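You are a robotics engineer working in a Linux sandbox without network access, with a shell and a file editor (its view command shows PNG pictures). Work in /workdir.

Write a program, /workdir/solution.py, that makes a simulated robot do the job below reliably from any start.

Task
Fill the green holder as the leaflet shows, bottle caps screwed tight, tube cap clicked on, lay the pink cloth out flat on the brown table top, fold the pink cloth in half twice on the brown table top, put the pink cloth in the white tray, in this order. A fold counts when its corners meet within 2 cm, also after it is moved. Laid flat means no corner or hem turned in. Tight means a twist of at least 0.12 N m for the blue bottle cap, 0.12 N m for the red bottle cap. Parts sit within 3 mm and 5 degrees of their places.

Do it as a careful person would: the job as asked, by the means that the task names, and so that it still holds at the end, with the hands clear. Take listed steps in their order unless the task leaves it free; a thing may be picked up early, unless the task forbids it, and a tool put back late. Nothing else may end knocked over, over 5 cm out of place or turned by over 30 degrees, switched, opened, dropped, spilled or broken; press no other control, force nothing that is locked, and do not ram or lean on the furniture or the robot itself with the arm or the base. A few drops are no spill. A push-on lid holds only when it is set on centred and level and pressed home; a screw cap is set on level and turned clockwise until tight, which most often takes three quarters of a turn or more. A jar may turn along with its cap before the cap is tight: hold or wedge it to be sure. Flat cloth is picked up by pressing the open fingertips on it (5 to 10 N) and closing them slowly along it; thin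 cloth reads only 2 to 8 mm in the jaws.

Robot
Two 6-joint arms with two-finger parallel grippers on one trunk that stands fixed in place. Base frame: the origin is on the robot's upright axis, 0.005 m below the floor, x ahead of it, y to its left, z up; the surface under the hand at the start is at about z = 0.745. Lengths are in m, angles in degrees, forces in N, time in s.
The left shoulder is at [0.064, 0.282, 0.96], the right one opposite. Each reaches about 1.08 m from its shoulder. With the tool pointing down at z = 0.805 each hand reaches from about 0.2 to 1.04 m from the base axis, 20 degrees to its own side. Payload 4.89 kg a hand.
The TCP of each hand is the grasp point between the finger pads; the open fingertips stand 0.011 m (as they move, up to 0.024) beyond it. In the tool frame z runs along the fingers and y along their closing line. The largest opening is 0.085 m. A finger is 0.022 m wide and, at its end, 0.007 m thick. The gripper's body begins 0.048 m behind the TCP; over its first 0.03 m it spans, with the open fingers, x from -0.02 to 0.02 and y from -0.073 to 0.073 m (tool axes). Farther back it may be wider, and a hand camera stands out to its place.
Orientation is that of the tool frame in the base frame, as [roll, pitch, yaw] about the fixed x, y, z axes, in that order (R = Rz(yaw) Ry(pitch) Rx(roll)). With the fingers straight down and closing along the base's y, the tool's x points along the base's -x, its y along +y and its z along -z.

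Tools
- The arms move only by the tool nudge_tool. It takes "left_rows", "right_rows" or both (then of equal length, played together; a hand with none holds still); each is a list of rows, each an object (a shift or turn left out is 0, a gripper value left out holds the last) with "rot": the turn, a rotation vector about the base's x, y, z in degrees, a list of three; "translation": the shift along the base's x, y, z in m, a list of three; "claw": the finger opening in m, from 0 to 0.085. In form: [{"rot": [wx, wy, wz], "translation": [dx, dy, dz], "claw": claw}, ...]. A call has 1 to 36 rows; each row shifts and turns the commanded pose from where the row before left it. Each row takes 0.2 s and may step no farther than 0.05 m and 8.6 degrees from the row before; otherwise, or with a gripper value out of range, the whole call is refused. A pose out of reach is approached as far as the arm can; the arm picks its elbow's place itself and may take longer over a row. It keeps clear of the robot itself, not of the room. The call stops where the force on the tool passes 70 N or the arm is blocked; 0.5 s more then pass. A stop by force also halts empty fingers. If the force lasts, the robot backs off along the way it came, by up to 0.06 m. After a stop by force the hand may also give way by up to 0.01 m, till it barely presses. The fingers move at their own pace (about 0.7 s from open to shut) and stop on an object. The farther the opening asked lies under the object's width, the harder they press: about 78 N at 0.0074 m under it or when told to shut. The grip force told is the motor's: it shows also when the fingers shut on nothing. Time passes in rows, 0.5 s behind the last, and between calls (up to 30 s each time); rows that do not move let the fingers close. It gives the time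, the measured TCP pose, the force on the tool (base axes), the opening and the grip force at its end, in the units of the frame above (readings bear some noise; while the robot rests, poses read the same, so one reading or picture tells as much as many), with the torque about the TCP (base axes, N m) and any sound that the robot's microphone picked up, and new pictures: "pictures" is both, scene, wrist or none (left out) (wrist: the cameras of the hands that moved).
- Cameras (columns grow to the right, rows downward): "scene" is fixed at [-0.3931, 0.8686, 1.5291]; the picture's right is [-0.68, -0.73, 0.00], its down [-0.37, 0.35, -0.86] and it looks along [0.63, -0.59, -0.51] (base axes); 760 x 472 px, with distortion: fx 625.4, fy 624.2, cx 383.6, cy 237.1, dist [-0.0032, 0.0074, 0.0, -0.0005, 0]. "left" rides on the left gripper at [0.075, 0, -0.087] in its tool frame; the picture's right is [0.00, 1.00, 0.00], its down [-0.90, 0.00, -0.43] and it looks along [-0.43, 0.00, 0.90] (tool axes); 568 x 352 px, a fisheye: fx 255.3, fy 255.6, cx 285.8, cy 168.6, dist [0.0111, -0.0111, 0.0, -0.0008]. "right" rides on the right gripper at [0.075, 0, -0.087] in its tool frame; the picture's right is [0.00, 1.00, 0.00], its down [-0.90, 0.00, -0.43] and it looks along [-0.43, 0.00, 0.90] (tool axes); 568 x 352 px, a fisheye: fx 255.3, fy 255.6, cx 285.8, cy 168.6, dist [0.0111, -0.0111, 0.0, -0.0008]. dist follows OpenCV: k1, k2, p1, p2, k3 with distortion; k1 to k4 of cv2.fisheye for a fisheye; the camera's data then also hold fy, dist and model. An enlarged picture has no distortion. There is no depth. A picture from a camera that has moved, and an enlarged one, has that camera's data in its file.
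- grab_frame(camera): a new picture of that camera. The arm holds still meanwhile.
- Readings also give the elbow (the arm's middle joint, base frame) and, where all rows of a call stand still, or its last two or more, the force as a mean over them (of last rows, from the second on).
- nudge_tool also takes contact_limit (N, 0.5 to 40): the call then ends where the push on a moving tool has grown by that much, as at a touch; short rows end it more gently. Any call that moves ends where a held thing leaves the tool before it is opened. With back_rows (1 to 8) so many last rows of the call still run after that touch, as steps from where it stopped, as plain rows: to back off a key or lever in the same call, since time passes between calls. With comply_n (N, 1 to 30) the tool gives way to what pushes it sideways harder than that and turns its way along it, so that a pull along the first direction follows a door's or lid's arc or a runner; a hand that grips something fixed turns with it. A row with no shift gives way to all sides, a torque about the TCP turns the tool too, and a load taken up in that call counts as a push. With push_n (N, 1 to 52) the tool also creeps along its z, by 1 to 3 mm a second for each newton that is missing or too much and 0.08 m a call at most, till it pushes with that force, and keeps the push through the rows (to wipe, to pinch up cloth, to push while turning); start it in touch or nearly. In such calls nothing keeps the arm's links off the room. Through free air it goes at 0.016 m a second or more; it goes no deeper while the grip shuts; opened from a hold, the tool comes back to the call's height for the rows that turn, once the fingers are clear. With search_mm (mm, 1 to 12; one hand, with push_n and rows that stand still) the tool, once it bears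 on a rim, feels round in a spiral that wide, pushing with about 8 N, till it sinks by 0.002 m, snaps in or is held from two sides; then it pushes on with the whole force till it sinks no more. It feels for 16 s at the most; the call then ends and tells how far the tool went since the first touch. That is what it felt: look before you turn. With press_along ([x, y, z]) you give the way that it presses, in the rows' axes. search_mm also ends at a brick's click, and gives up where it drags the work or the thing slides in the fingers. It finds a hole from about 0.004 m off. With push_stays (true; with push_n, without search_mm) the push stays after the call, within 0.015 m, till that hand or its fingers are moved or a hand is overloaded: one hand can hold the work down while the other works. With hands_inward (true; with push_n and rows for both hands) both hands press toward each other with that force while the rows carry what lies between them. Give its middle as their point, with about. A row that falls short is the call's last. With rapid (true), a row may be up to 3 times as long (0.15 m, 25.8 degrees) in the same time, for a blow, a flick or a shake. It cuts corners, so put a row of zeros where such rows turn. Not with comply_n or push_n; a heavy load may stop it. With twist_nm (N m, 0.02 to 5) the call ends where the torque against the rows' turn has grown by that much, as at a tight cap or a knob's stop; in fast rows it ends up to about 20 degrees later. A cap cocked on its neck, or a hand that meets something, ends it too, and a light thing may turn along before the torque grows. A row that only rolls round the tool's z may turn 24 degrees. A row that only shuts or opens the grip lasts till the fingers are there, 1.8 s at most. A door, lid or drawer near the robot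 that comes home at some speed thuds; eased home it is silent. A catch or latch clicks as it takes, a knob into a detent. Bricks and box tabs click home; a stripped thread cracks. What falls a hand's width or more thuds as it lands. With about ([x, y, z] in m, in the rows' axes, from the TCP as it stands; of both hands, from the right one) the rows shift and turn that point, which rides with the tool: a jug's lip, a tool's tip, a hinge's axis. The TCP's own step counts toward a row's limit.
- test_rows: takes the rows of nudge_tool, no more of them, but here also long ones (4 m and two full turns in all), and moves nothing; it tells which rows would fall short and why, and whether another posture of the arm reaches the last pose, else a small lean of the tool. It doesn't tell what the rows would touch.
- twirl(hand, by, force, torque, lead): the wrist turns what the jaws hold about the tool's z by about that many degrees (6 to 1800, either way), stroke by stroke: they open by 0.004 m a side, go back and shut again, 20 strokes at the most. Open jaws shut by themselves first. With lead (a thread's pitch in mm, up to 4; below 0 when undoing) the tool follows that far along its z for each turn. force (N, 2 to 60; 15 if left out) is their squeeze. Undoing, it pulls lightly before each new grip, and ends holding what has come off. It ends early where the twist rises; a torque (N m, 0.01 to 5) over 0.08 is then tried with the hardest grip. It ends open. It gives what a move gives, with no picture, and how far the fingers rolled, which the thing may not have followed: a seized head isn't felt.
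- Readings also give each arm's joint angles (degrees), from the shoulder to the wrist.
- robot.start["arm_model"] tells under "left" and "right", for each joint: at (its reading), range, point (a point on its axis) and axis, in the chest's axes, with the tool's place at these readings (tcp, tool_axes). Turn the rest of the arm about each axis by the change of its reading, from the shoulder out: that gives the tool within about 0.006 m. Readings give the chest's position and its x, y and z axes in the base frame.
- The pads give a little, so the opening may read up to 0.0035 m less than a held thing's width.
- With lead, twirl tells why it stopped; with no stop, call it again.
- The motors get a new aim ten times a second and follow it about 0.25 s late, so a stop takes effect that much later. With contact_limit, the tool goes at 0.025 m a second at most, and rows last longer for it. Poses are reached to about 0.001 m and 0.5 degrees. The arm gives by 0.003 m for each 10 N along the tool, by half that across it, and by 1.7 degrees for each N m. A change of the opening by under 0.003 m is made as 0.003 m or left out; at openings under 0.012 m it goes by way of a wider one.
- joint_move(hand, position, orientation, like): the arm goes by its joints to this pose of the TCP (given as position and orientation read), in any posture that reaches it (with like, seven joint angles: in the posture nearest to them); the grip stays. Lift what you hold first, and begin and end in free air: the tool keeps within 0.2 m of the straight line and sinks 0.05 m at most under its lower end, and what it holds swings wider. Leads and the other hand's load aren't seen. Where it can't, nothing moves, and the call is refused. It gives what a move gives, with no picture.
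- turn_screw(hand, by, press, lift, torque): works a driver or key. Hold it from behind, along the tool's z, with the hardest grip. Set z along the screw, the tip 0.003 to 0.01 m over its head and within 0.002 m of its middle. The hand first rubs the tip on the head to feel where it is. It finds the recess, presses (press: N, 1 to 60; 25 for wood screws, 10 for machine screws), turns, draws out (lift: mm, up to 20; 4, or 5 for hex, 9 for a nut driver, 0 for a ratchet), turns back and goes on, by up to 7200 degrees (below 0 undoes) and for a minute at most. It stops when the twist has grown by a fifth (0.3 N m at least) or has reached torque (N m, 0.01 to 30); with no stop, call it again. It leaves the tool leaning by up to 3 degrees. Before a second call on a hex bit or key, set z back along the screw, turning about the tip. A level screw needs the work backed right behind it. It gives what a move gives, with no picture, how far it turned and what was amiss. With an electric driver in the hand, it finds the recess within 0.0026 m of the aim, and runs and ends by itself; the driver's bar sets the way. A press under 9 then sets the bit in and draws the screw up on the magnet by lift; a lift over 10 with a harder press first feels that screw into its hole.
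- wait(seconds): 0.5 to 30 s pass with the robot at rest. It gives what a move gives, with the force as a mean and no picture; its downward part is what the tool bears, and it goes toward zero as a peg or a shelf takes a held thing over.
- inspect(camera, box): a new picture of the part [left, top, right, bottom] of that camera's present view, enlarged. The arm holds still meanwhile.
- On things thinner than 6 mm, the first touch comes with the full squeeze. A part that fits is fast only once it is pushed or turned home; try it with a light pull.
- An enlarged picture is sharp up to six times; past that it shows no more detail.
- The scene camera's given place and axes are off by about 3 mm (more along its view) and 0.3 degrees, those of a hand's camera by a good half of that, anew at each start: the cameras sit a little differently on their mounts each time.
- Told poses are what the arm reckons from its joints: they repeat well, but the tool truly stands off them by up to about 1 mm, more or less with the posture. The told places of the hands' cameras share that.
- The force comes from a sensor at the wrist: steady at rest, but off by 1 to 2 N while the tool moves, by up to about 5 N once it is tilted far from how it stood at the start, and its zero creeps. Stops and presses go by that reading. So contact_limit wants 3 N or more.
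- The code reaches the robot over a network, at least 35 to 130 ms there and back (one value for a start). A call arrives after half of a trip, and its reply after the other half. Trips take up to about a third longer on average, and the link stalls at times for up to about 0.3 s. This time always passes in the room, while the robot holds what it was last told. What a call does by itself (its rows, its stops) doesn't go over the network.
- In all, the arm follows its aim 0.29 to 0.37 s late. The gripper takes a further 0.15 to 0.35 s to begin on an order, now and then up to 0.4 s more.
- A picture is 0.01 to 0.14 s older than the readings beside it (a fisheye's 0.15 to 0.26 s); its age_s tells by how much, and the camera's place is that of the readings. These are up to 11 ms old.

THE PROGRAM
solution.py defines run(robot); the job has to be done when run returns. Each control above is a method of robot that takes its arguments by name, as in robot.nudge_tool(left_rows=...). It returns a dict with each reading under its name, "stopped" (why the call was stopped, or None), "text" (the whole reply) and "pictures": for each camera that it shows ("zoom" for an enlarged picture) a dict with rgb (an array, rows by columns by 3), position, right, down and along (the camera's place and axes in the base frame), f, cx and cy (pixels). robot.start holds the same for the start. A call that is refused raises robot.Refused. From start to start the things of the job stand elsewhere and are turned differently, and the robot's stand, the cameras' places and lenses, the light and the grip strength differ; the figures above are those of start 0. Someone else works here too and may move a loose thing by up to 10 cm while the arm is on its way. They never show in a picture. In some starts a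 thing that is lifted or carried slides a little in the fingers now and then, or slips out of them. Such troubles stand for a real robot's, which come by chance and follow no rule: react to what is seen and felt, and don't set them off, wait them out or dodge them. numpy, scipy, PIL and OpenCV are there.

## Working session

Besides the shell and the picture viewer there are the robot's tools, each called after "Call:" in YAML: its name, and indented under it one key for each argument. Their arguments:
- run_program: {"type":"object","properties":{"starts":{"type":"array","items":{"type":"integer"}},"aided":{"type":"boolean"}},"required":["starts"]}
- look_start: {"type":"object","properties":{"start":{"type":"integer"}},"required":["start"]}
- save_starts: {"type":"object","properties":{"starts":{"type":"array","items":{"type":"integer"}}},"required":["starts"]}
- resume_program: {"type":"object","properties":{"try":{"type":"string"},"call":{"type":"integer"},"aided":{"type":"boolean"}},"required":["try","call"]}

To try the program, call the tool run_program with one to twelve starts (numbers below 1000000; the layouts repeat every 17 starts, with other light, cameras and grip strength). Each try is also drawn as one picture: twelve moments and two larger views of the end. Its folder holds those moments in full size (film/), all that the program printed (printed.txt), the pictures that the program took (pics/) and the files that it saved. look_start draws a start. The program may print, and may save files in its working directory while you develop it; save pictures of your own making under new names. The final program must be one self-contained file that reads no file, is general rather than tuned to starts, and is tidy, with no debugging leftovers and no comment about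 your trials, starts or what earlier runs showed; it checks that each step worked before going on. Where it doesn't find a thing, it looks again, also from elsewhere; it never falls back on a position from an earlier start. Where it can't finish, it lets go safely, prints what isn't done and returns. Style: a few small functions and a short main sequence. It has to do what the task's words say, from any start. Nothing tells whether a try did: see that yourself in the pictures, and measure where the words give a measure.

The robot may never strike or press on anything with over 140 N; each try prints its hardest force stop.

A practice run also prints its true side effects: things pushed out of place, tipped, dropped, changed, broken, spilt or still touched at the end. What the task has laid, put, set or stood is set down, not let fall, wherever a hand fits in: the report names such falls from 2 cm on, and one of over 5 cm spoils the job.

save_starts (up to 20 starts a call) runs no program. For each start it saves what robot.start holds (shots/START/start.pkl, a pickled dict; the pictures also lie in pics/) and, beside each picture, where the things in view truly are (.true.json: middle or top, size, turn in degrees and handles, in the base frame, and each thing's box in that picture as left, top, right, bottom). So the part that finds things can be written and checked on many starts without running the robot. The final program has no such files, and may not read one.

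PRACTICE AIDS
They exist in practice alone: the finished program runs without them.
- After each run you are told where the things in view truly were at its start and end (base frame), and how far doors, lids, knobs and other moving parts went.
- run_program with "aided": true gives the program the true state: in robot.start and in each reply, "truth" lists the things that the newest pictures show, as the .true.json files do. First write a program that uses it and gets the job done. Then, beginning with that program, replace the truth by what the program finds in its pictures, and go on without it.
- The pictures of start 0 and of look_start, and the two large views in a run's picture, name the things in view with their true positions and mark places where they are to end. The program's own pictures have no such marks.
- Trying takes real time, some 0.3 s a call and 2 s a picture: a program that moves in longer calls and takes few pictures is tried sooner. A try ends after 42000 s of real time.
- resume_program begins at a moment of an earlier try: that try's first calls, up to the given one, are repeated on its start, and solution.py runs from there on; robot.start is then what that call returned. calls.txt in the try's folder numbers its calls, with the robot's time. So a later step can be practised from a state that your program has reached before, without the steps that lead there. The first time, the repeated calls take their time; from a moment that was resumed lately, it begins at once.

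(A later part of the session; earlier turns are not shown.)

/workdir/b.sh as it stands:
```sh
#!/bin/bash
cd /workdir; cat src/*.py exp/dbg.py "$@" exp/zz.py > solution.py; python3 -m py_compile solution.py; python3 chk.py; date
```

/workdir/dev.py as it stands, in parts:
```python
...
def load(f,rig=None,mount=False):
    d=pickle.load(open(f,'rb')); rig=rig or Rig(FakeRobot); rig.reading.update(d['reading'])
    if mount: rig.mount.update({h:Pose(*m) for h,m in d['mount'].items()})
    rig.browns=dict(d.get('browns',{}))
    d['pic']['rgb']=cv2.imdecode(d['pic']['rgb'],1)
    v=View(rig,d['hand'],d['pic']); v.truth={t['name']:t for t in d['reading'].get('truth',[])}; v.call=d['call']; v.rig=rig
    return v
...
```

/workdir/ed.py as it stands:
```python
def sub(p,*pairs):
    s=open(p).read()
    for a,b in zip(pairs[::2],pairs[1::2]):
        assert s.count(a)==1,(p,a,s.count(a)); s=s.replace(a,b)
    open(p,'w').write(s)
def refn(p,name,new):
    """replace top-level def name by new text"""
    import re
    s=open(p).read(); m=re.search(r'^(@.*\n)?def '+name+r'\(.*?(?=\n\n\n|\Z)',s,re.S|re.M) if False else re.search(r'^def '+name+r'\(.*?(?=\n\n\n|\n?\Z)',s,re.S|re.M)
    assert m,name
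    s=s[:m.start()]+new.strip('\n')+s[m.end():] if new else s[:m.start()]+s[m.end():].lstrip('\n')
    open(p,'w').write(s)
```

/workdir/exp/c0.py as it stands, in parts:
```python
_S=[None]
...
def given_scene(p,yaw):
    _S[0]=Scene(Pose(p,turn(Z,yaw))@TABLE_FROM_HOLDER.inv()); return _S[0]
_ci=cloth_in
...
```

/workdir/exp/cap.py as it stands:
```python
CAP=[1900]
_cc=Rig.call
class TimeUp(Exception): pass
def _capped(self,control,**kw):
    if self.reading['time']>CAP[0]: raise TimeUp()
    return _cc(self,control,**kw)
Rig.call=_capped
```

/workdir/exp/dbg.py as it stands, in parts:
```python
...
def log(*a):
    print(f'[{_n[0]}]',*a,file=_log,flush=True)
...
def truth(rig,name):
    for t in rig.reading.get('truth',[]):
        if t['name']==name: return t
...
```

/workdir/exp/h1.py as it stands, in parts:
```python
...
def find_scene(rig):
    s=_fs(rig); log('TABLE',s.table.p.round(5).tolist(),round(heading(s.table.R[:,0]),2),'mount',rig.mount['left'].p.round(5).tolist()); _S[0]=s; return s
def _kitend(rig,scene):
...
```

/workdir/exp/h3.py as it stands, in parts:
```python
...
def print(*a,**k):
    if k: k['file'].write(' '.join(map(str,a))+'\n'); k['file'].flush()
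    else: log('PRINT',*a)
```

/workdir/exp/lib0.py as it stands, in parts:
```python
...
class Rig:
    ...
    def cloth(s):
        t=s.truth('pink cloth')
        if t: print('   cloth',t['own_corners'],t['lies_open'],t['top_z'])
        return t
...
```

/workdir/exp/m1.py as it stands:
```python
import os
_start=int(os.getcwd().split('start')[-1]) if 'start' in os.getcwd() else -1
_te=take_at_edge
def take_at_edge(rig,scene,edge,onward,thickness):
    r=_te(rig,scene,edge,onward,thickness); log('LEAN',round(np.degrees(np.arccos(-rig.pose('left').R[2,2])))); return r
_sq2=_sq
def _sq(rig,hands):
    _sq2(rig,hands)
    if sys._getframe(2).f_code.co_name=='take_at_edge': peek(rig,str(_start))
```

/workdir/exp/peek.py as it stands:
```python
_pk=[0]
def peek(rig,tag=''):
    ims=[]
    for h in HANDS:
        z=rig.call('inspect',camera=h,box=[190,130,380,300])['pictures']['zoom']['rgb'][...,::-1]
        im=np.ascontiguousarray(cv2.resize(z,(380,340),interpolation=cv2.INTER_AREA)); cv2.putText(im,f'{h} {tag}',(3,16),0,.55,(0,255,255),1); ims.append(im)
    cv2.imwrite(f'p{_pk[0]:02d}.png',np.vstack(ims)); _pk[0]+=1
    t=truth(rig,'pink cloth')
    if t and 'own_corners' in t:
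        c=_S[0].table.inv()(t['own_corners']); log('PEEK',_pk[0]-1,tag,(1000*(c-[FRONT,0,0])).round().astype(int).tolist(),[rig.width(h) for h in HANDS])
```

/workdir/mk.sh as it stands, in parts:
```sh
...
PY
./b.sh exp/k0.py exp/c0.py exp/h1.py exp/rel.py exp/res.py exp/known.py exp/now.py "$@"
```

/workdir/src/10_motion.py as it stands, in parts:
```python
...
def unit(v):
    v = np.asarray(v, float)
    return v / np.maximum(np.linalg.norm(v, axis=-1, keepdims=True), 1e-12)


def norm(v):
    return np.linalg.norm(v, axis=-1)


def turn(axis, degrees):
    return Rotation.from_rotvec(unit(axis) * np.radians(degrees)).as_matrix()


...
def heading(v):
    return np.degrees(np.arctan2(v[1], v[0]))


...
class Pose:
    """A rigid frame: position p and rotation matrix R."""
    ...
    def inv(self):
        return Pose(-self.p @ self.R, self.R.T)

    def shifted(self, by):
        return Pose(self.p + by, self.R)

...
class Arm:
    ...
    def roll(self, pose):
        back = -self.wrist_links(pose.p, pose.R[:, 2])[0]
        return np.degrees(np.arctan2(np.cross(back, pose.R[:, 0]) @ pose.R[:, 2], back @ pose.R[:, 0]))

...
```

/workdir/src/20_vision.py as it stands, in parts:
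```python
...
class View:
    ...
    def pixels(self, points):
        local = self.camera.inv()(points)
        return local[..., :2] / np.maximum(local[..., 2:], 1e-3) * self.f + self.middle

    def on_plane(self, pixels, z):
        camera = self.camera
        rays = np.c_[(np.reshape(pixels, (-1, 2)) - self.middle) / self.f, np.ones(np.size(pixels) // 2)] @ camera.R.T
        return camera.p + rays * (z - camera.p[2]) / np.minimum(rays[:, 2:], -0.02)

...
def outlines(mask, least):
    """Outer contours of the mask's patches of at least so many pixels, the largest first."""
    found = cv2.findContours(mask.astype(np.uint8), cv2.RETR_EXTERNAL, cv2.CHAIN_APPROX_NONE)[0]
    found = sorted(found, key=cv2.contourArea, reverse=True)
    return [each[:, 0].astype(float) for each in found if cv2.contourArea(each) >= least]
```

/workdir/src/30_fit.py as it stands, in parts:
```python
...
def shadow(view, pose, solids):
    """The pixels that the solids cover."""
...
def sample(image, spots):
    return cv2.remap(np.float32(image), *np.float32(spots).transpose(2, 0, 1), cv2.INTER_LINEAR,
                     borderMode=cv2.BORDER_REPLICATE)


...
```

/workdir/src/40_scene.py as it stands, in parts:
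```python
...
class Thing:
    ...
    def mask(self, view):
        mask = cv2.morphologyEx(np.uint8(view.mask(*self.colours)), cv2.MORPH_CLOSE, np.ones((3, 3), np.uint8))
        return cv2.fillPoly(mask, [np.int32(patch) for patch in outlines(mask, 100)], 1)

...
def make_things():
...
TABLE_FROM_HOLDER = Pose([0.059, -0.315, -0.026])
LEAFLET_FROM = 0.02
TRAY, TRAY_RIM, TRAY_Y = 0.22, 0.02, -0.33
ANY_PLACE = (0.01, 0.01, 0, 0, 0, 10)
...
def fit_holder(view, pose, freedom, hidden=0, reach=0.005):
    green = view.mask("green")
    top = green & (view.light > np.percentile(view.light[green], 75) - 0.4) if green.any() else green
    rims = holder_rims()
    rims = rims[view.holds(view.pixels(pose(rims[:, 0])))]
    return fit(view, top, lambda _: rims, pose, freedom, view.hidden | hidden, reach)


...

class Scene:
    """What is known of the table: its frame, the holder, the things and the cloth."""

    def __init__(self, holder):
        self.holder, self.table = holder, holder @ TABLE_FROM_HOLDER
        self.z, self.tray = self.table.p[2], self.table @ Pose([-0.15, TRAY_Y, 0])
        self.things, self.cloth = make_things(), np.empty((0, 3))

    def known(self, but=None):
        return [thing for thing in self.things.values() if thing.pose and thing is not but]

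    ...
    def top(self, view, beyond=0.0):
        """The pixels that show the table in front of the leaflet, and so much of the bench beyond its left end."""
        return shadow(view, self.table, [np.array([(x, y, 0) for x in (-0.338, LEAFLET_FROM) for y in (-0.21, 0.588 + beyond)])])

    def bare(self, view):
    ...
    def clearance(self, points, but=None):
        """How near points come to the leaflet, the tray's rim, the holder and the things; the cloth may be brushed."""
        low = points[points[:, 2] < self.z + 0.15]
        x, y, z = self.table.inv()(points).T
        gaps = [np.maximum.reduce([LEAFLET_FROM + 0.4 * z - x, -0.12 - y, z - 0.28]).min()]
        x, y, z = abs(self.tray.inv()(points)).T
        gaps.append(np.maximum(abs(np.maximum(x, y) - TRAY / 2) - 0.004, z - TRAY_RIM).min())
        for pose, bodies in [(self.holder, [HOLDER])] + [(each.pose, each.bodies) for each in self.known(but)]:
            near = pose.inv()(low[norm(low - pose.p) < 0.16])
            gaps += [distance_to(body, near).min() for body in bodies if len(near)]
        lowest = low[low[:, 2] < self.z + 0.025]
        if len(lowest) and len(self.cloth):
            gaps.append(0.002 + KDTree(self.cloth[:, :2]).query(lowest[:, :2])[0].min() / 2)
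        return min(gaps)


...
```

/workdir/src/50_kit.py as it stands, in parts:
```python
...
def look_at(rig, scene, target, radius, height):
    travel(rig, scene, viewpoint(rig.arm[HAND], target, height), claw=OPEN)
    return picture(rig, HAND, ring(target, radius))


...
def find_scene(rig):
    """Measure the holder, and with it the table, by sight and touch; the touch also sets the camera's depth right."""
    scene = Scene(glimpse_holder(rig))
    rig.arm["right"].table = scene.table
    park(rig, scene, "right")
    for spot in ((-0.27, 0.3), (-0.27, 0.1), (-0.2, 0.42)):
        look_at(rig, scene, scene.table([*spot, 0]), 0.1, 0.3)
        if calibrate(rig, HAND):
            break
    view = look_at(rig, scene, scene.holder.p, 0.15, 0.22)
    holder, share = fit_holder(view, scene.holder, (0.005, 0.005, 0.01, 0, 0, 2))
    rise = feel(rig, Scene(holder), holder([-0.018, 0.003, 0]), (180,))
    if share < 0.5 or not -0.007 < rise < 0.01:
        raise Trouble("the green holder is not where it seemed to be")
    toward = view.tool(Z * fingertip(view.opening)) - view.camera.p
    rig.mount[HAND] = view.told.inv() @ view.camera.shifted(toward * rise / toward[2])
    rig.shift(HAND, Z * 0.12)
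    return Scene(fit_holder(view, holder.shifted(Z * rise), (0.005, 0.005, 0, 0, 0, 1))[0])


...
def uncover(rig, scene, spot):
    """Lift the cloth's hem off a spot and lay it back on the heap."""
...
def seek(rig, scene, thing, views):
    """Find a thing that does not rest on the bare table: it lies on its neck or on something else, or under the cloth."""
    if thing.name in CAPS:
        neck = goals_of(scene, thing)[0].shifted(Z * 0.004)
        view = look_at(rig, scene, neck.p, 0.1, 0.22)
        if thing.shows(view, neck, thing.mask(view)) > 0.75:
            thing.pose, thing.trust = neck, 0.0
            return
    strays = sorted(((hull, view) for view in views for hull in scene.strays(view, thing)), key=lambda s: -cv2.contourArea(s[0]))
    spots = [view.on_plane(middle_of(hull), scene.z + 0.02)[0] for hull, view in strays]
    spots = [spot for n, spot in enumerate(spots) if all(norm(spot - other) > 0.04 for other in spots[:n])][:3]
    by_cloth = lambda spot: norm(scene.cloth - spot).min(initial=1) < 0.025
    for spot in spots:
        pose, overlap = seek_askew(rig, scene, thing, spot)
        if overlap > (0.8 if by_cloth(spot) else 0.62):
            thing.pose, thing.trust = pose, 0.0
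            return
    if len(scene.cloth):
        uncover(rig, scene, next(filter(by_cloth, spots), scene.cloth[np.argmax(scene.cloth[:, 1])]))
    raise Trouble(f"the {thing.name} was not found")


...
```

```bash
cd /workdir && cat > t_leaf2.py <<'EOF'
from dev import *
import re
def find_leaflet(view, table):
    found=[]
    for patch in outlines(view.mask("white"), 5000)[:1]:
        loop = view.on_plane(cv2.approxPolyDP(cv2.convexHull(np.float32(patch)), 2, True)[:, 0], table.p[2])
        ends = table.inv()(np.stack([loop, np.roll(loop, 1, axis=0)], axis=1))
        found=[(a,b) for a,b in ends if unit(a-b)[1]>0.9 and norm(a-b)>0.12 and max(a[0],b[0])<0.25]
    return found
ims=[];seen=set()
for f in sorted(glob.glob('runs/*/log.txt'))[::-1]:
    L=open(f).read(); m=re.search(r'TABLE (\[.*?\]) (\S+) mount',L); s=int(f.split('start')[1].split('/')[0])
    if not m or s in seen: continue
    seen.add(s); T=Pose(eval(m[1]),turn(Z,float(m[2])))
    v=load(f[:-7]+'view000.pkl'); t=v.truth.get('wiping kit leaflet')
    if not t: continue
    F=T.inv()@Pose(t['centre'],turn(Z,t['yaw']+90))
    print(s,s%17,F([[-0.0965,0.21,0],[-0.0965,-0.21,0]])[:,:2].round(3).tolist(),round(heading(F.R[:,0])),[(a[:2].round(3).tolist(),round(heading(a-b)-90)) for a,b in find_leaflet(v,T)])
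EOF
python3 t_leaf2.py
```

```text
163 10 [[0.032, 0.4], [0.039, -0.02]] 1 [([0.034, 0.394], 1)]
162 9 [[0.123, 0.467], [0.08, 0.05]] -6 [([-0.469, 0.667], 5)]
161 8 [[0.015, 0.361], [0.101, -0.05]] 12 [([-0.528, 0.398], -3), ([-0.51, 0.616], -5)]
160 7 [[0.139, 0.345], [0.119, -0.074]] -3 [([-0.414, 0.664], -1)]
156 3 [[0.037, 0.386], [0.048, -0.034]] 1 [([0.036, 0.385], 2)]
155 2 [[0.04, 0.329], [0.084, -0.089]] 6 [([-0.437, 0.616], 1)]
153 0 [[0.05, 0.423], [0.145, 0.014]] 13 [([0.053, 0.425], 12)]
150 14 [[0.141, 0.355], [0.127, -0.065]] -2 [([-0.406, 0.519], -6)]
145 9 [[0.124, 0.467], [0.081, 0.049]] -6 [([-0.463, 0.639], 5)]
136 0 [[0.05, 0.425], [0.145, 0.016]] 13 [([0.053, 0.426], 13)]
159 6 [[0.01, 0.499], [0.077, 0.085]] 9 [([0.015, 0.487], 9)]
158 5 [[0.019, 0.368], [0.069, -0.049]] 7 [([-0.451, 0.636], 3)]
157 4 [[0.021, 0.391], [0.108, -0.02]] 12 [([0.02, 0.389], 12)]
154 1 [[0.104, 0.526], [0.003, 0.119]] -14 [([0.099, 0.506], -14)]
151 15 [[0.126, 0.334], [0.029, -0.075]] -13 [([-0.437, 0.565], 4)]
148 12 [[0.105, 0.416], [0.033, 0.002]] -10 [([-0.45, 0.642], -3)]
144 8 [[0.015, 0.362], [0.101, -0.049]] 12 []
142 6 [[0.009, 0.499], [0.079, 0.085]] 10 [([0.011, 0.498], 9)]
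140 4 [[0.021, 0.39], [0.108, -0.021]] 12 [([-0.423, 0.45], -4)]
139 3 [[0.038, 0.387], [0.049, -0.033]] 2 [([0.037, 0.387], 2)]
137 1 [[0.105, 0.525], [0.002, 0.118]] -14 [([-0.478, 0.648], -2)]
29 12 [[0.106, 0.417], [0.033, 0.003]] -10 [([-0.442, 0.642], -3)]
28 11 [[-0.001, 0.54], [0.038, 0.121]] 5 [([0.013, 0.378], 5), ([0.002, 0.54], 4)]
24 7 [[0.14, 0.347], [0.12, -0.073]] -3 [([-0.417, 0.668], -1)]
23 6 [[0.011, 0.499], [0.078, 0.084]] 9 [([0.01, 0.5], 9)]
22 5 [[0.019, 0.367], [0.066, -0.051]] 6 [([0.021, 0.368], 6)]
21 4 [[0.02, 0.39], [0.108, -0.021]] 12 [([0.021, 0.385], 11)]
19 2 [[0.04, 0.329], [0.085, -0.089]] 6 [([0.042, 0.33], 6)]
102 0 [[0.05, 0.426], [0.145, 0.017]] 13 [([0.052, 0.426], 12)]
110 8 [[0.014, 0.362], [0.102, -0.049]] 12 [([-0.528, 0.629], -3)]Traceback (most recent call last):
  File "/workdir/t_leaf2.py", line 15, in <module>
    v=load(f[:-7]+'view000.pkl'); t=v.truth.get('wiping kit leaflet')
  File "/workdir/dev.py", line 7, in load
    d=pickle.load(open(f,'rb')); rig=rig or Rig(FakeRobot); rig.reading.update(d['reading'])
                  ~~~~^^^^^^^^
FileNotFoundError: [Errno 2] No such file or directory: 'runs/077_start5/view000.pkl'
```

```bash
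cd /workdir && python3 - <<'EOF'
from ed import *
sub('src/40_scene.py',
'''LEAFLET_FROM = 0.02
''','''# The leaflet's frame lies in the middle of its foot; it leans back toward +x.
LEAFLET = np.array([(x, y, z) for x, z in ((-0.006, 0), (0.11, 0.28), (0.4, 0.28), (0.4, 0)) for y in (-0.225, 0.225)])
''',
'''class Scene:
    """What is known of the table: its frame, the holder, the things and the cloth."""
''','''def find_leaflet(view, table):
    """The leaflet's frame: its foot is the line on the table with most white behind it and least in front."""
    white = cv2.GaussianBlur(np.float32(view.mask("white")), (0, 0), 2)
    strips = np.array([[(x, y, 0) for y in np.linspace(-0.21, 0.21, 43)] for x in (0.006, -0.006)])
    places = itertools.product(np.arange(0, 0.2, 0.005), np.arange(0.06, 0.4, 0.01), [turn(Z, yaw) for yaw in range(-20, 21, 2)])
    frames = (table @ Pose([x, y, 0], R) for x, y, R in places)
    return max(frames, key=lambda frame: np.subtract(*sample(white, view.pixels(frame(strips)))).sum())


class Scene:
    """What is known of the table: its frame, the holder, the leaflet, the tray, the things and the cloth."""
''',
'''        self.things, self.cloth = make_things(), np.empty((0, 3))''','''        self.things, self.cloth, self.leaflet = make_things(), np.empty((0, 3)), None''',
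'''        """The pixels that show the table in front of the leaflet, and so much of the bench beyond its left end."""
        return shadow(view, self.table, [np.array([(x, y, 0) for x in (-0.338, LEAFLET_FROM) for y in (-0.21, 0.588 + beyond)])])
''','''        """The pixels that show the table left of the tray, and so much of the bench beyond its left end."""
        corners = np.array([(x, y, 0) for x in (-0.338, 0.25) for y in (-0.21, 0.588 + beyond)])
        return shadow(view, self.table, [corners]) & ~shadow(view, self.leaflet, [LEAFLET])
''',
'''        x, y, z = self.table.inv()(points).T
        gaps = [np.maximum.reduce([LEAFLET_FROM + 0.4 * z - x, -0.12 - y, z - 0.28]).min()]
''','''        x, y, z = self.leaflet.inv()(points).T
        gaps = [np.maximum.reduce([0.4 * z - x - 0.006, abs(y) - 0.225, z - 0.28]).min()]
''')
sub('src/50_kit.py',
'''    return Scene(fit_holder(view, holder.shifted(Z * rise), (0.005, 0.005, 0, 0, 0, 1))[0])
''','''    scene = Scene(fit_holder(view, holder.shifted(Z * rise), (0.005, 0.005, 0, 0, 0, 1))[0])
    scene.leaflet = find_leaflet(look_at(rig, scene, scene.table([0.06, 0.22, 0]), 0.36, 0.46), scene.table)
    return scene
''',
'''    if len(scene.cloth):
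        uncover(''','''    if scene.table.inv()(scene.cloth)[:, 1].max(initial=-1) > -0.05:
        uncover(''')
sub('exp/c0.py','@TABLE_FROM_HOLDER.inv()); return _S[0]','@TABLE_FROM_HOLDER.inv()); _S[0].leaflet=_S[0].table@Pose([0.05,0.15,0]); return _S[0]')
sub('exp/h1.py',"_S[0]=s; return s","""_S[0]=s
    t=truth(rig,'wiping kit leaflet')
    if t: F=s.leaflet.inv()@Pose(t['centre'],turn(Z,t['yaw']+90))@Pose(-X*0.0965); log('LEAFLET',F.p[:2],round(heading(F.R[:,0]),1))
    return s""")
EOF
sed -i '/^def find_leaflet/,/return found/d; s/    print(s,s%17.*/    import time; t0=time.time(); F=find_leaflet(v,T).inv()@T@F@Pose(-X*0.0965); print(s,F.p[:2].round(3),round(heading(F.R[:,0]),1),round(time.time()-t0,1),end=" | ")/; s/if not m or s in seen/if not m or s in seen or f<"runs\/083"/' t_leaf2.py; python3 t_leaf2.py
```

```text
163 [0.   0.01] 0.9 0.7 | 162 [-0.003 -0.002] 0.2 0.7 | 161 [ 0.002 -0.005] -0.1 0.7 | 160 [-0.001  0.005] -0.7 0.7 | 156 [ 0.002 -0.004] -0.6 0.7 | 155 [ 0.001 -0.01 ] 0.0 0.7 | 153 [ 0.002 -0.002] 1.0 0.7 | 150 [ 0.001 -0.065] 0.1 0.7 | 145 [ 0.003 -0.002] 0.1 0.7 | 136 [-0.     0.011] 1.2 0.7 | 159 [-0.001  0.002] -0.8 0.7 | 158 [-0.001 -0.001] 0.8 0.7 | 157 [ 0.002 -0.035] -0.0 0.7 | 154 [ 0.    -0.028] 0.2 0.7 | 151 [-0.    0.01] 0.7 0.7 | 148 [-0.001 -0.001] 0.1 0.7 | 144 [-0.049 -0.202] 9.8 0.7 | 142 [0.001 0.012] -0.4 0.7 | 140 [-0.002 -0.056] -0.0 0.7 | 139 [ 0.003 -0.003] -0.4 0.7 | 137 [ 0.   -0.05] -0.2 0.7 | 29 [-0. -0.] 0.0 0.7 | 28 [0.001 0.021] -0.7 0.7 | 24 [-0.     0.007] -0.6 0.7 | 23 [ 0.003 -0.009] -0.8 0.7 | 22 [-0.002  0.008] 0.5 0.7 | 21 [ 0.001 -0.016] 0.0 0.7 | 19 [ 0.002 -0.01 ] 0.1 0.7 | 102 [0.003 0.001] 1.0 0.7 | 
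```

```bash
cd /workdir && ./b.sh exp/k0.py exp/c0.py exp/h1.py exp/rel.py exp/cap.py exp/peek.py exp/m1.py
```

```text
UNDEF {'corners', 'z'}
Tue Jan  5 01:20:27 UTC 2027
```

Call:
run_program:
  starts: [160,164,165,166,167,168,169,170,171,172]
  aided: true

```text
start 160: the program ran to its end; ended at 1034 s after 414 calls; force stops 0; side effects: none; picture: runs/104_start160/film.png
truly, at the start (base frame, m): cleaner dropper bottle middle [0.802, 0.005, 0.777], turned 20.0 degrees; anti-static dropper bottle middle [0.735, 0.084, 0.777], turned -100.0 degrees; yellow dusting brush middle [0.544, 0.223, 0.744], turned 90.0 degrees; purple swab tube middle [0.691, 0.259, 0.773], turned 140.0 degrees; orange dust blower middle [0.704, 0.453, 0.783], turned 63.0 degrees; teal polishing block middle [0.553, 0.08, 0.763], turned 152.0 degrees; blue bottle cap middle [0.569, 0.339, 0.748], turned 88.0 degrees; red bottle cap middle [0.616, 0.304, 0.748], turned 95.0 degrees; white tube cap middle [0.708, 0.137, 0.745], turned 24.0 degrees; pink cloth middle [0.729, -0.089, 0.755], its own corners [[0.739, -0.032, 0.738], [0.792, -0.121, 0.742], [0.794, -0.203, 0.738], [0.667, -0.07, 0.738]], 30% lying open; brown table top top [0.824, -0.085, 0.737], turned -89.0 degrees; tray top [0.678, -0.416, 0.741], turned -89.0 degrees; white tray middle [0.678, -0.416, 0.747], turned -89.0 degrees
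truly, at the end (base frame, m): cleaner dropper bottle middle [0.76, 0.327, 0.781], turned 90.0 degrees; anti-static dropper bottle middle [0.76, 0.281, 0.781], turned -90.0 degrees; yellow dusting brush middle [0.76, 0.248, 0.799], turned 60.0 degrees; purple swab tube middle [0.761, 0.218, 0.777], turned 64.0 degrees; orange dust blower middle [0.762, 0.175, 0.787], turned -3.0 degrees; teal polishing block middle [0.762, 0.128, 0.767], turned 91.0 degrees; blue bottle cap middle [0.76, 0.327, 0.815], turned 175.0 degrees; red bottle cap middle [0.76, 0.281, 0.815], turned 9.0 degrees; white tube cap middle [0.761, 0.218, 0.811], turned -48.0 degrees; pink cloth middle [0.682, -0.408, 0.745], its own corners [[0.608, -0.34, 0.746], [0.607, -0.339, 0.748], [0.616, -0.337, 0.742], [0.61, -0.343, 0.742]], 25% lying open; brown table top top [0.824, -0.085, 0.737], turned -89.0 degrees; tray top [0.682, -0.415, 0.741], turned -89.0 degrees; white tray middle [0.682, -0.415, 0.747], turned -89.0 degrees
Trying again: the brush is no longer where it was
Trying again: the hand was stopped on its way: stopped in row 9 (left hand): the held thing left the tool; the commanded pose is now the measured one

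start 164: the program ran to its end; ended at 1021 s after 417 calls; force stops 0; side effects: none; picture: runs/104_start164/film.png
truly, at the start (base frame, m): cleaner dropper bottle middle [0.575, 0.297, 0.771], turned 47.0 degrees; anti-static dropper bottle middle [0.669, 0.069, 0.771], turned 106.0 degrees; yellow dusting brush middle [0.49, 0.291, 0.737], turned 91.0 degrees; purple swab tube middle [0.583, 0.4, 0.766], turned -93.0 degrees; orange dust blower middle [0.547, 0.033, 0.776], turned 87.0 degrees; teal polishing block middle [0.6, 0.236, 0.756], turned -120.0 degrees; blue bottle cap middle [0.538, 0.136, 0.742], turned -5.0 degrees; red bottle cap middle [0.539, 0.199, 0.742], turned -71.0 degrees; white tube cap middle [0.464, 0.171, 0.738], turned 103.0 degrees; pink cloth middle [0.728, -0.08, 0.745], its own corners [[0.729, -0.019, 0.731], [0.794, -0.095, 0.731], [0.805, -0.187, 0.731], [0.666, -0.075, 0.733]], 31% lying open; brown table top top [0.776, -0.091, 0.73], turned -92.0 degrees; tray top [0.614, -0.415, 0.734], turned -92.0 degrees; wiping kit leaflet middle [0.903, 0.244, 0.863], turned -87.0 degrees; white tray middle [0.614, -0.415, 0.74], turned -92.0 degrees
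truly, at the end (base frame, m): cleaner dropper bottle middle [0.732, 0.323, 0.775], turned 85.0 degrees; anti-static dropper bottle middle [0.73, 0.278, 0.775], turned -94.0 degrees; yellow dusting brush middle [0.729, 0.244, 0.792], turned 43.0 degrees; purple swab tube middle [0.728, 0.214, 0.771], turned 173.0 degrees; orange dust blower middle [0.727, 0.171, 0.78], turned 56.0 degrees; teal polishing block middle [0.724, 0.125, 0.76], turned -92.0 degrees; blue bottle cap middle [0.732, 0.323, 0.808], turned 98.0 degrees; red bottle cap middle [0.73, 0.278, 0.808], turned -127.0 degrees; white tube cap middle [0.728, 0.214, 0.805], turned 42.0 degrees; pink cloth middle [0.615, -0.404, 0.738], its own corners [[0.544, -0.332, 0.738], [0.54, -0.334, 0.743], [0.555, -0.332, 0.735], [0.546, -0.338, 0.737]], 27% lying open; brown table top top [0.776, -0.091, 0.73], turned -92.0 degrees; tray top [0.616, -0.415, 0.734], turned -92.0 degrees; white tray middle [0.616, -0.415, 0.74], turned -92.0 degrees
Trying again: the tube cap is no longer where it was

start 165: the program ran to its end; ended at 1243 s after 455 calls; force stops 0; side effects: none; picture: runs/104_start165/film.png
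truly, at the start (base frame, m): cleaner dropper bottle middle [0.769, 0.109, 0.788], turned -34.0 degrees; anti-static dropper bottle middle [0.75, 0.439, 0.788], turned 174.0 degrees; yellow dusting brush middle [0.568, 0.337, 0.754], turned 75.0 degrees; purple swab tube middle [0.714, 0.111, 0.783], turned 170.0 degrees; orange dust blower middle [0.735, 0.334, 0.793], turned -18.0 degrees; teal polishing block middle [0.599, 0.222, 0.773], turned 3.0 degrees; blue bottle cap middle [0.736, 0.19, 0.759], turned 40.0 degrees; red bottle cap middle [0.656, 0.212, 0.759], turned 46.0 degrees; white tube cap middle [0.661, 0.285, 0.755], turned -150.0 degrees; pink cloth middle [0.787, -0.061, 0.762], its own corners [[0.78, 0.01, 0.748], [0.856, -0.033, 0.748], [0.888, -0.177, 0.748], [0.653, -0.083, 0.748]], 39% lying open; brown table top top [0.887, -0.047, 0.747], turned -87.0 degrees; tray top [0.754, -0.385, 0.751], turned -87.0 degrees
truly, at the end (base frame, m): cleaner dropper bottle middle [0.805, 0.362, 0.792], turned 92.0 degrees; anti-static dropper bottle middle [0.807, 0.316, 0.792], turned 92.0 degrees; yellow dusting brush middle [0.809, 0.282, 0.809], turned 108.0 degrees; purple swab tube middle [0.811, 0.252, 0.787], turned 117.0 degrees; orange dust blower middle [0.812, 0.209, 0.797], turned -74.0 degrees; teal polishing block middle [0.815, 0.163, 0.777], turned 94.0 degrees; blue bottle cap middle [0.805, 0.362, 0.825], turned 142.0 degrees; red bottle cap middle [0.807, 0.316, 0.825], turned -31.0 degrees; white tube cap middle [0.811, 0.252, 0.821], turned 137.0 degrees; pink cloth middle [0.758, -0.379, 0.758], its own corners [[0.693, -0.309, 0.752], [0.679, -0.321, 0.757], [0.688, -0.31, 0.757], [0.688, -0.309, 0.763]], 26% lying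 open; brown table top top [0.887, -0.047, 0.747], turned -87.0 degrees; tray top [0.758, -0.386, 0.751], turned -87.0 degrees; white tray middle [0.758, -0.386, 0.757], turned -87.0 degrees

start 166: the program ran to its end; ended at 1090 s after 425 calls; force stops 0; side effects: none; picture: runs/104_start166/film.png
truly, at the start (base frame, m): cleaner dropper bottle middle [0.604, 0.261, 0.789], turned -149.0 degrees; anti-static dropper bottle middle [0.672, 0.325, 0.789], turned -177.0 degrees; yellow dusting brush middle [0.598, 0.366, 0.756], turned 97.0 degrees; purple swab tube middle [0.551, 0.219, 0.785], turned 72.0 degrees; orange dust blower middle [0.752, 0.045, 0.795], turned 166.0 degrees; teal polishing block middle [0.63, 0.173, 0.775], turned 75.0 degrees; blue bottle cap middle [0.599, 0.01, 0.76], turned -170.0 degrees; red bottle cap middle [0.693, 0.416, 0.76], turned -81.0 degrees; white tube cap middle [0.687, 0.188, 0.757], turned -20.0 degrees; pink cloth middle [0.757, -0.096, 0.766], its own corners [[0.779, -0.035, 0.75], [0.811, -0.138, 0.753], [0.783, -0.221, 0.75], [0.697, -0.072, 0.75]], 27% lying open; brown table top top [0.813, -0.1, 0.749], turned -90.0 degrees; tray top [0.661, -0.429, 0.753], turned -90.0 degrees; white tray middle [0.661, -0.429, 0.759], turned -90.0 degrees
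truly, at the end (base frame, m): cleaner dropper bottle middle [0.756, 0.314, 0.793], turned -92.0 degrees; anti-static dropper bottle middle [0.755, 0.267, 0.793], turned 87.0 degrees; yellow dusting brush middle [0.755, 0.233, 0.81], turned 59.0 degrees; purple swab tube middle [0.755, 0.203, 0.789], turned -1.0 degrees; orange dust blower middle [0.755, 0.161, 0.799], turned 121.0 degrees; teal polishing block middle [0.754, 0.115, 0.779], turned 90.0 degrees; blue bottle cap middle [0.756, 0.314, 0.827], turned -51.0 degrees; red bottle cap middle [0.755, 0.267, 0.827], turned 169.0 degrees; white tube cap middle [0.755, 0.203, 0.823], turned -94.0 degrees; pink cloth middle [0.667, -0.421, 0.757], its own corners [[0.604, -0.348, 0.754], [0.593, -0.356, 0.754], [0.596, -0.35, 0.755], [0.594, -0.35, 0.757]], 25% lying open; brown table top top [0.813, -0.1, 0.749], turned -90.0 degrees; tray top [0.666, -0.428, 0.753], turned -90.0 degrees; white tray middle [0.666, -0.428, 0.759], turned -90.0 degrees
Trying again: the hands were stopped on their way to the cloth

start 167: the program ran to its end; ended at 970 s after 400 calls; force stops 0; side effects: none; picture: runs/104_start167/film.png
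truly, at the start (base frame, m): cleaner dropper bottle middle [0.619, 0.508, 0.786], turned 59.0 degrees; anti-static dropper bottle middle [0.697, 0.406, 0.786], turned 92.0 degrees; yellow dusting brush middle [0.568, 0.371, 0.753], turned 107.0 degrees; purple swab tube middle [0.497, 0.381, 0.782], turned 69.0 degrees; orange dust blower middle [0.684, 0.078, 0.792], turned 140.0 degrees; teal polishing block middle [0.511, 0.284, 0.772], turned 13.0 degrees; blue bottle cap middle [0.647, 0.384, 0.757], turned 97.0 degrees; red bottle cap middle [0.618, 0.139, 0.757], turned 165.0 degrees; white tube cap middle [0.55, 0.503, 0.754], turned -125.0 degrees; pink cloth middle [0.754, 0.008, 0.762], its own corners [[0.783, 0.059, 0.747], [0.782, -0.06, 0.75], [0.778, -0.106, 0.747], [0.695, 0.048, 0.748]], 27% lying open; brown table top top [0.858, 0.023, 0.746], turned -84.0 degrees; tray top [0.743, -0.321, 0.75], turned -84.0 degrees; white tray middle [0.743, -0.321, 0.756], turned -84.0 degrees
truly, at the end (base frame, m): cleaner dropper bottle middle [0.757, 0.428, 0.79], turned 94.0 degrees; anti-static dropper bottle middle [0.761, 0.381, 0.79], turned 94.0 degrees; yellow dusting brush middle [0.765, 0.348, 0.807], turned 66.0 degrees; purple swab tube middle [0.768, 0.318, 0.786], turned -14.0 degrees; orange dust blower middle [0.772, 0.275, 0.796], turned 8.0 degrees; teal polishing block middle [0.777, 0.23, 0.776], turned 96.0 degrees; blue bottle cap middle [0.757, 0.428, 0.824], turned -172.0 degrees; red bottle cap middle [0.761, 0.381, 0.824], turned -90.0 degrees; white tube cap middle [0.768, 0.318, 0.82], turned 143.0 degrees; pink cloth middle [0.739, -0.308, 0.753], its own corners [[0.659, -0.251, 0.755], [0.666, -0.245, 0.758], [0.658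, -0.246, 0.751], [0.657, -0.248, 0.753]], 26% lying open; brown table top top [0.858, 0.023, 0.746], turned -84.0 degrees; tray top [0.742, -0.321, 0.75], turned -84.0 degrees; white tray middle [0.742, -0.321, 0.756], turned -84.0 degrees
Trying again: the tube cap is no longer where it was

start 168: the program ran to its end; ended at 1065 s after 436 calls; force stops 0; side effects: none; picture: runs/104_start168/film.png
truly, at the start (base frame, m): cleaner dropper bottle middle [0.697, 0.44, 0.783], turned -130.0 degrees; anti-static dropper bottle middle [0.637, 0.132, 0.783], turned 50.0 degrees; yellow dusting brush middle [0.542, 0.329, 0.749], turned 81.0 degrees; purple swab tube middle [0.717, 0.253, 0.778], turned -50.0 degrees; orange dust blower middle [0.624, 0.285, 0.788], turned -89.0 degrees; teal polishing block middle [0.563, 0.157, 0.768], turned -163.0 degrees; blue bottle cap middle [0.626, 0.462, 0.754], turned -39.0 degrees; red bottle cap middle [0.567, 0.082, 0.754], turned -19.0 degrees; white tube cap middle [0.554, 0.229, 0.75], turned 92.0 degrees; pink cloth middle [0.675, -0.071, 0.76], its own corners [[0.689, -0.005, 0.743], [0.734, -0.094, 0.743], [0.726, -0.2, 0.743], [0.613, -0.069, 0.743]], 31% lying open; brown table top top [0.803, -0.019, 0.742], turned -94.0 degrees; tray top [0.633, -0.339, 0.746], turned -94.0 degrees; white tray middle [0.633, -0.339, 0.752], turned -94.0 degrees
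truly, at the end (base frame, m): cleaner dropper bottle middle [0.77, 0.397, 0.787], turned -92.0 degrees; anti-static dropper bottle middle [0.767, 0.351, 0.787], turned 87.0 degrees; yellow dusting brush middle [0.765, 0.318, 0.804], turned 56.0 degrees; purple swab tube middle [0.763, 0.287, 0.782], turned 23.0 degrees; orange dust blower middle [0.759, 0.246, 0.792], turned -31.0 degrees; teal polishing block middle [0.757, 0.198, 0.772], turned -94.0 degrees; blue bottle cap middle [0.77, 0.397, 0.82], turned 38.0 degrees; red bottle cap middle [0.767, 0.351, 0.82], turned 96.0 degrees; white tube cap middle [0.763, 0.287, 0.816], turned -163.0 degrees; pink cloth middle [0.63, -0.331, 0.756], its own corners [[0.57, -0.254, 0.755], [0.572, -0.256, 0.756], [0.564, -0.255, 0.759], [0.573, -0.251, 0.755]], 26% lying open; brown table top top [0.803, -0.019, 0.742], turned -94.0 degrees; tray top [0.633, -0.338, 0.746], turned -94.0 degrees; white tray middle [0.633, -0.338, 0.752], turned -94.0 degrees

start 169: the program ran to its end; ended at 838 s after 346 calls; force stops 0; side effects: none; picture: runs/104_start169/film.png
truly, at the start (base frame, m): cleaner dropper bottle middle [0.761, 0.275, 0.79], turned -137.0 degrees; anti-static dropper bottle middle [0.808, 0.044, 0.79], turned -107.0 degrees; yellow dusting brush middle [0.712, 0.451, 0.756], turned 66.0 degrees; purple swab tube middle [0.656, 0.341, 0.785], turned 130.0 degrees; orange dust blower middle [0.789, 0.5, 0.795], turned -82.0 degrees; teal polishing block middle [0.72, 0.061, 0.775], turned -55.0 degrees; blue bottle cap middle [0.621, 0.415, 0.761], turned 4.0 degrees; red bottle cap middle [0.658, 0.096, 0.761], turned -96.0 degrees; white tube cap middle [0.721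, 0.144, 0.757], turned 35.0 degrees; pink cloth middle [0.875, -0.044, 0.767], its own corners [[0.882, 0.018, 0.75], [0.942, -0.072, 0.751], [0.945, -0.146, 0.75], [0.815, -0.04, 0.75]], 29% lying open; tray top [0.778, -0.353, 0.753], turned -88.0 degrees; white tray middle [0.778, -0.353, 0.759], turned -88.0 degrees
truly, at the end (base frame, m): cleaner dropper bottle middle [0.84, 0.392, 0.794], turned -87.0 degrees; anti-static dropper bottle middle [0.841, 0.346, 0.794], turned 93.0 degrees; yellow dusting brush middle [0.843, 0.312, 0.811], turned 46.0 degrees; purple swab tube middle [0.844, 0.282, 0.79], turned 60.0 degrees; orange dust blower middle [0.845, 0.24, 0.799], turned -157.0 degrees; teal polishing block middle [0.847, 0.194, 0.779], turned -88.0 degrees; blue bottle cap middle [0.84, 0.392, 0.827], turned 86.0 degrees; red bottle cap middle [0.841, 0.346, 0.827], turned 21.0 degrees; white tube cap middle [0.844, 0.282, 0.824], turned -21.0 degrees; pink cloth middle [0.774, -0.341, 0.759], its own corners [[0.7, -0.275, 0.759], [0.698, -0.274, 0.764], [0.703, -0.272, 0.756], [0.7, -0.277, 0.755]], 26% lying open; brown table top top [0.915, -0.018, 0.75], turned -88.0 degrees; tray top [0.777, -0.352, 0.753], turned -87.0 degrees; white tray middle [0.777, -0.352, 0.759], turned -87.0 degrees

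start 170: the program ran to its end; ended at 780 s after 315 calls; force stops 0; side effects: none; picture: runs/104_start170/film.png
truly, at the start (base frame, m): cleaner dropper bottle middle [0.561, 0.352, 0.786], turned 115.0 degrees; anti-static dropper bottle middle [0.578, 0.288, 0.786], turned 144.0 degrees; yellow dusting brush middle [0.502, 0.246, 0.752], turned 94.0 degrees; purple swab tube middle [0.445, 0.389, 0.781], turned -179.0 degrees; orange dust blower middle [0.478, 0.055, 0.791], turned 39.0 degrees; teal polishing block middle [0.612, 0.113, 0.771], turned -70.0 degrees; blue bottle cap middle [0.64, 0.057, 0.757], turned 42.0 degrees; red bottle cap middle [0.622, 0.224, 0.757], turned -147.0 degrees; white tube cap middle [0.551, 0.164, 0.753], turned -112.0 degrees; pink cloth middle [0.674, -0.115, 0.762], its own corners [[0.675, -0.05, 0.746], [0.745, -0.127, 0.746], [0.755, -0.22, 0.746], [0.593, -0.125, 0.746]], 31% lying open; brown table top top [0.764, -0.073, 0.745], turned -85.0 degrees; tray top [0.644, -0.415, 0.749], turned -85.0 degrees; white tray middle [0.644, -0.415, 0.755], turned -85.0 degrees; wiping kit leaflet middle [0.933, 0.184, 0.878], turned -72.0 degrees
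truly, at the end (base frame, m): cleaner dropper bottle middle [0.668, 0.333, 0.79], turned 93.0 degrees; anti-static dropper bottle middle [0.672, 0.287, 0.79], turned 96.0 degrees; yellow dusting brush middle [0.675, 0.254, 0.807], turned 65.0 degrees; purple swab tube middle [0.678, 0.223, 0.785], turned 100.0 degrees; orange dust blower middle [0.681, 0.181, 0.795], turned 16.0 degrees; teal polishing block middle [0.685, 0.135, 0.775], turned -85.0 degrees; blue bottle cap middle [0.668, 0.333, 0.823], turned -23.0 degrees; red bottle cap middle [0.672, 0.287, 0.823], turned 70.0 degrees; white tube cap middle [0.678, 0.223, 0.819], turned -165.0 degrees; pink cloth middle [0.638, -0.403, 0.754], its own corners [[0.563, -0.339, 0.757], [0.563, -0.338, 0.75], [0.562, -0.338, 0.754], [0.563, -0.341, 0.755]], 26% lying open; brown table top top [0.764, -0.073, 0.745], turned -85.0 degrees; tray top [0.645, -0.414, 0.749], turned -85.0 degrees; white tray middle [0.645, -0.414, 0.755], turned -85.0 degrees

start 171: the program ran to its end; ended at 1010 s after 421 calls; force stops 0; side effects: none; picture: runs/104_start171/film.png
truly, at the start (base frame, m): cleaner dropper bottle middle [0.771, 0.395, 0.785], turned 53.0 degrees; anti-static dropper bottle middle [0.764, 0.035, 0.785], turned 130.0 degrees; yellow dusting brush middle [0.66, 0.276, 0.752], turned 93.0 degrees; purple swab tube middle [0.85, 0.028, 0.781], turned 88.0 degrees; orange dust blower middle [0.682, -0.021, 0.791], turned 74.0 degrees; teal polishing block middle [0.735, 0.113, 0.771], turned -5.0 degrees; blue bottle cap middle [0.801, 0.093, 0.756], turned -146.0 degrees; red bottle cap middle [0.761, -0.029, 0.756], turned -161.0 degrees; white tube cap middle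 [0.759, 0.241, 0.753], turned -67.0 degrees; pink cloth middle [0.83, -0.057, 0.762], its own corners [[0.853, 0.005, 0.746], [0.889, -0.086, 0.746], [0.856, -0.187, 0.746], [0.777, -0.02, 0.768]], 30% lying open; brown table top top [0.911, -0.059, 0.745], turned -88.0 degrees; tray top [0.773, -0.394, 0.749], turned -88.0 degrees
truly, at the end (base frame, m): cleaner dropper bottle middle [0.837, 0.352, 0.789], turned 92.0 degrees; anti-static dropper bottle middle [0.839, 0.307, 0.789], turned 93.0 degrees; yellow dusting brush middle [0.839, 0.272, 0.806], turned 47.0 degrees; purple swab tube middle [0.841, 0.242, 0.785], turned -177.0 degrees; orange dust blower middle [0.841, 0.2, 0.795], turned 48.0 degrees; teal polishing block middle [0.844, 0.153, 0.775], turned 92.0 degrees; blue bottle cap middle [0.837, 0.352, 0.823], turned -63.0 degrees; red bottle cap middle [0.839, 0.307, 0.823], turned 131.0 degrees; white tube cap middle [0.841, 0.242, 0.819], turned -138.0 degrees; pink cloth middle [0.77, -0.381, 0.752], its own corners [[0.7, -0.315, 0.757], [0.696, -0.318, 0.756], [0.694, -0.322, 0.754], [0.696, -0.314, 0.754]], 27% lying open; brown table top top [0.911, -0.059, 0.745], turned -88.0 degrees; tray top [0.774, -0.394, 0.749], turned -88.0 degrees; white tray middle [0.774, -0.394, 0.755], turned -88.0 degrees
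Trying again: the red cap was not found

start 172: the program ran to its end; ended at 1096 s after 454 calls; force stops 0; side effects: none; picture: runs/104_start172/film.png
truly, at the start (base frame, m): cleaner dropper bottle middle [0.646, 0.298, 0.785], turned -1.0 degrees; anti-static dropper bottle middle [0.573, 0.154, 0.785], turned 64.0 degrees; yellow dusting brush middle [0.688, 0.41, 0.752], turned 119.0 degrees; purple swab tube middle [0.538, 0.099, 0.781], turned 175.0 degrees; orange dust blower middle [0.638, 0.01, 0.791], turned -38.0 degrees; teal polishing block middle [0.564, 0.402, 0.771], turned -147.0 degrees; blue bottle cap middle [0.677, 0.085, 0.756], turned 100.0 degrees; red bottle cap middle [0.624, 0.195, 0.756], turned -74.0 degrees; white tube cap middle [0.635, 0.504, 0.753], turned 64.0 degrees; pink cloth middle [0.694, -0.066, 0.762], its own corners [[0.692, 0.002, 0.746], [0.77, -0.065, 0.747], [0.789, -0.159, 0.746], [0.614, -0.071, 0.746]], 33% lying open; brown table top top [0.833, -0.053, 0.745], turned -91.0 degrees; tray top [0.676, -0.379, 0.749], turned -91.0 degrees; white tray middle [0.676, -0.379, 0.755], turned -91.0 degrees
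truly, at the end (base frame, m): cleaner dropper bottle middle [0.781, 0.361, 0.789], turned 87.0 degrees; anti-static dropper bottle middle [0.78, 0.316, 0.789], turned 87.0 degrees; yellow dusting brush middle [0.78, 0.282, 0.806], turned 55.0 degrees; purple swab tube middle [0.779, 0.251, 0.785], turned 115.0 degrees; orange dust blower middle [0.779, 0.21, 0.795], turned -81.0 degrees; teal polishing block middle [0.776, 0.163, 0.775], turned -92.0 degrees; blue bottle cap middle [0.781, 0.361, 0.823], turned -158.0 degrees; red bottle cap middle [0.78, 0.316, 0.823], turned 16.0 degrees; white tube cap middle [0.779, 0.251, 0.819], turned -53.0 degrees; pink cloth middle [0.676, -0.368, 0.754], its own corners [[0.61, -0.297, 0.762], [0.604, -0.301, 0.759], [0.599, -0.304, 0.758], [0.605, -0.3, 0.75]], 26% lying open; brown table top top [0.833, -0.053, 0.745], turned -91.0 degrees; tray top [0.68, -0.378, 0.749], turned -91.0 degrees; white tray middle [0.68, -0.378, 0.755], turned -91.0 degrees
Trying again: the cloth's layers slid apart
```

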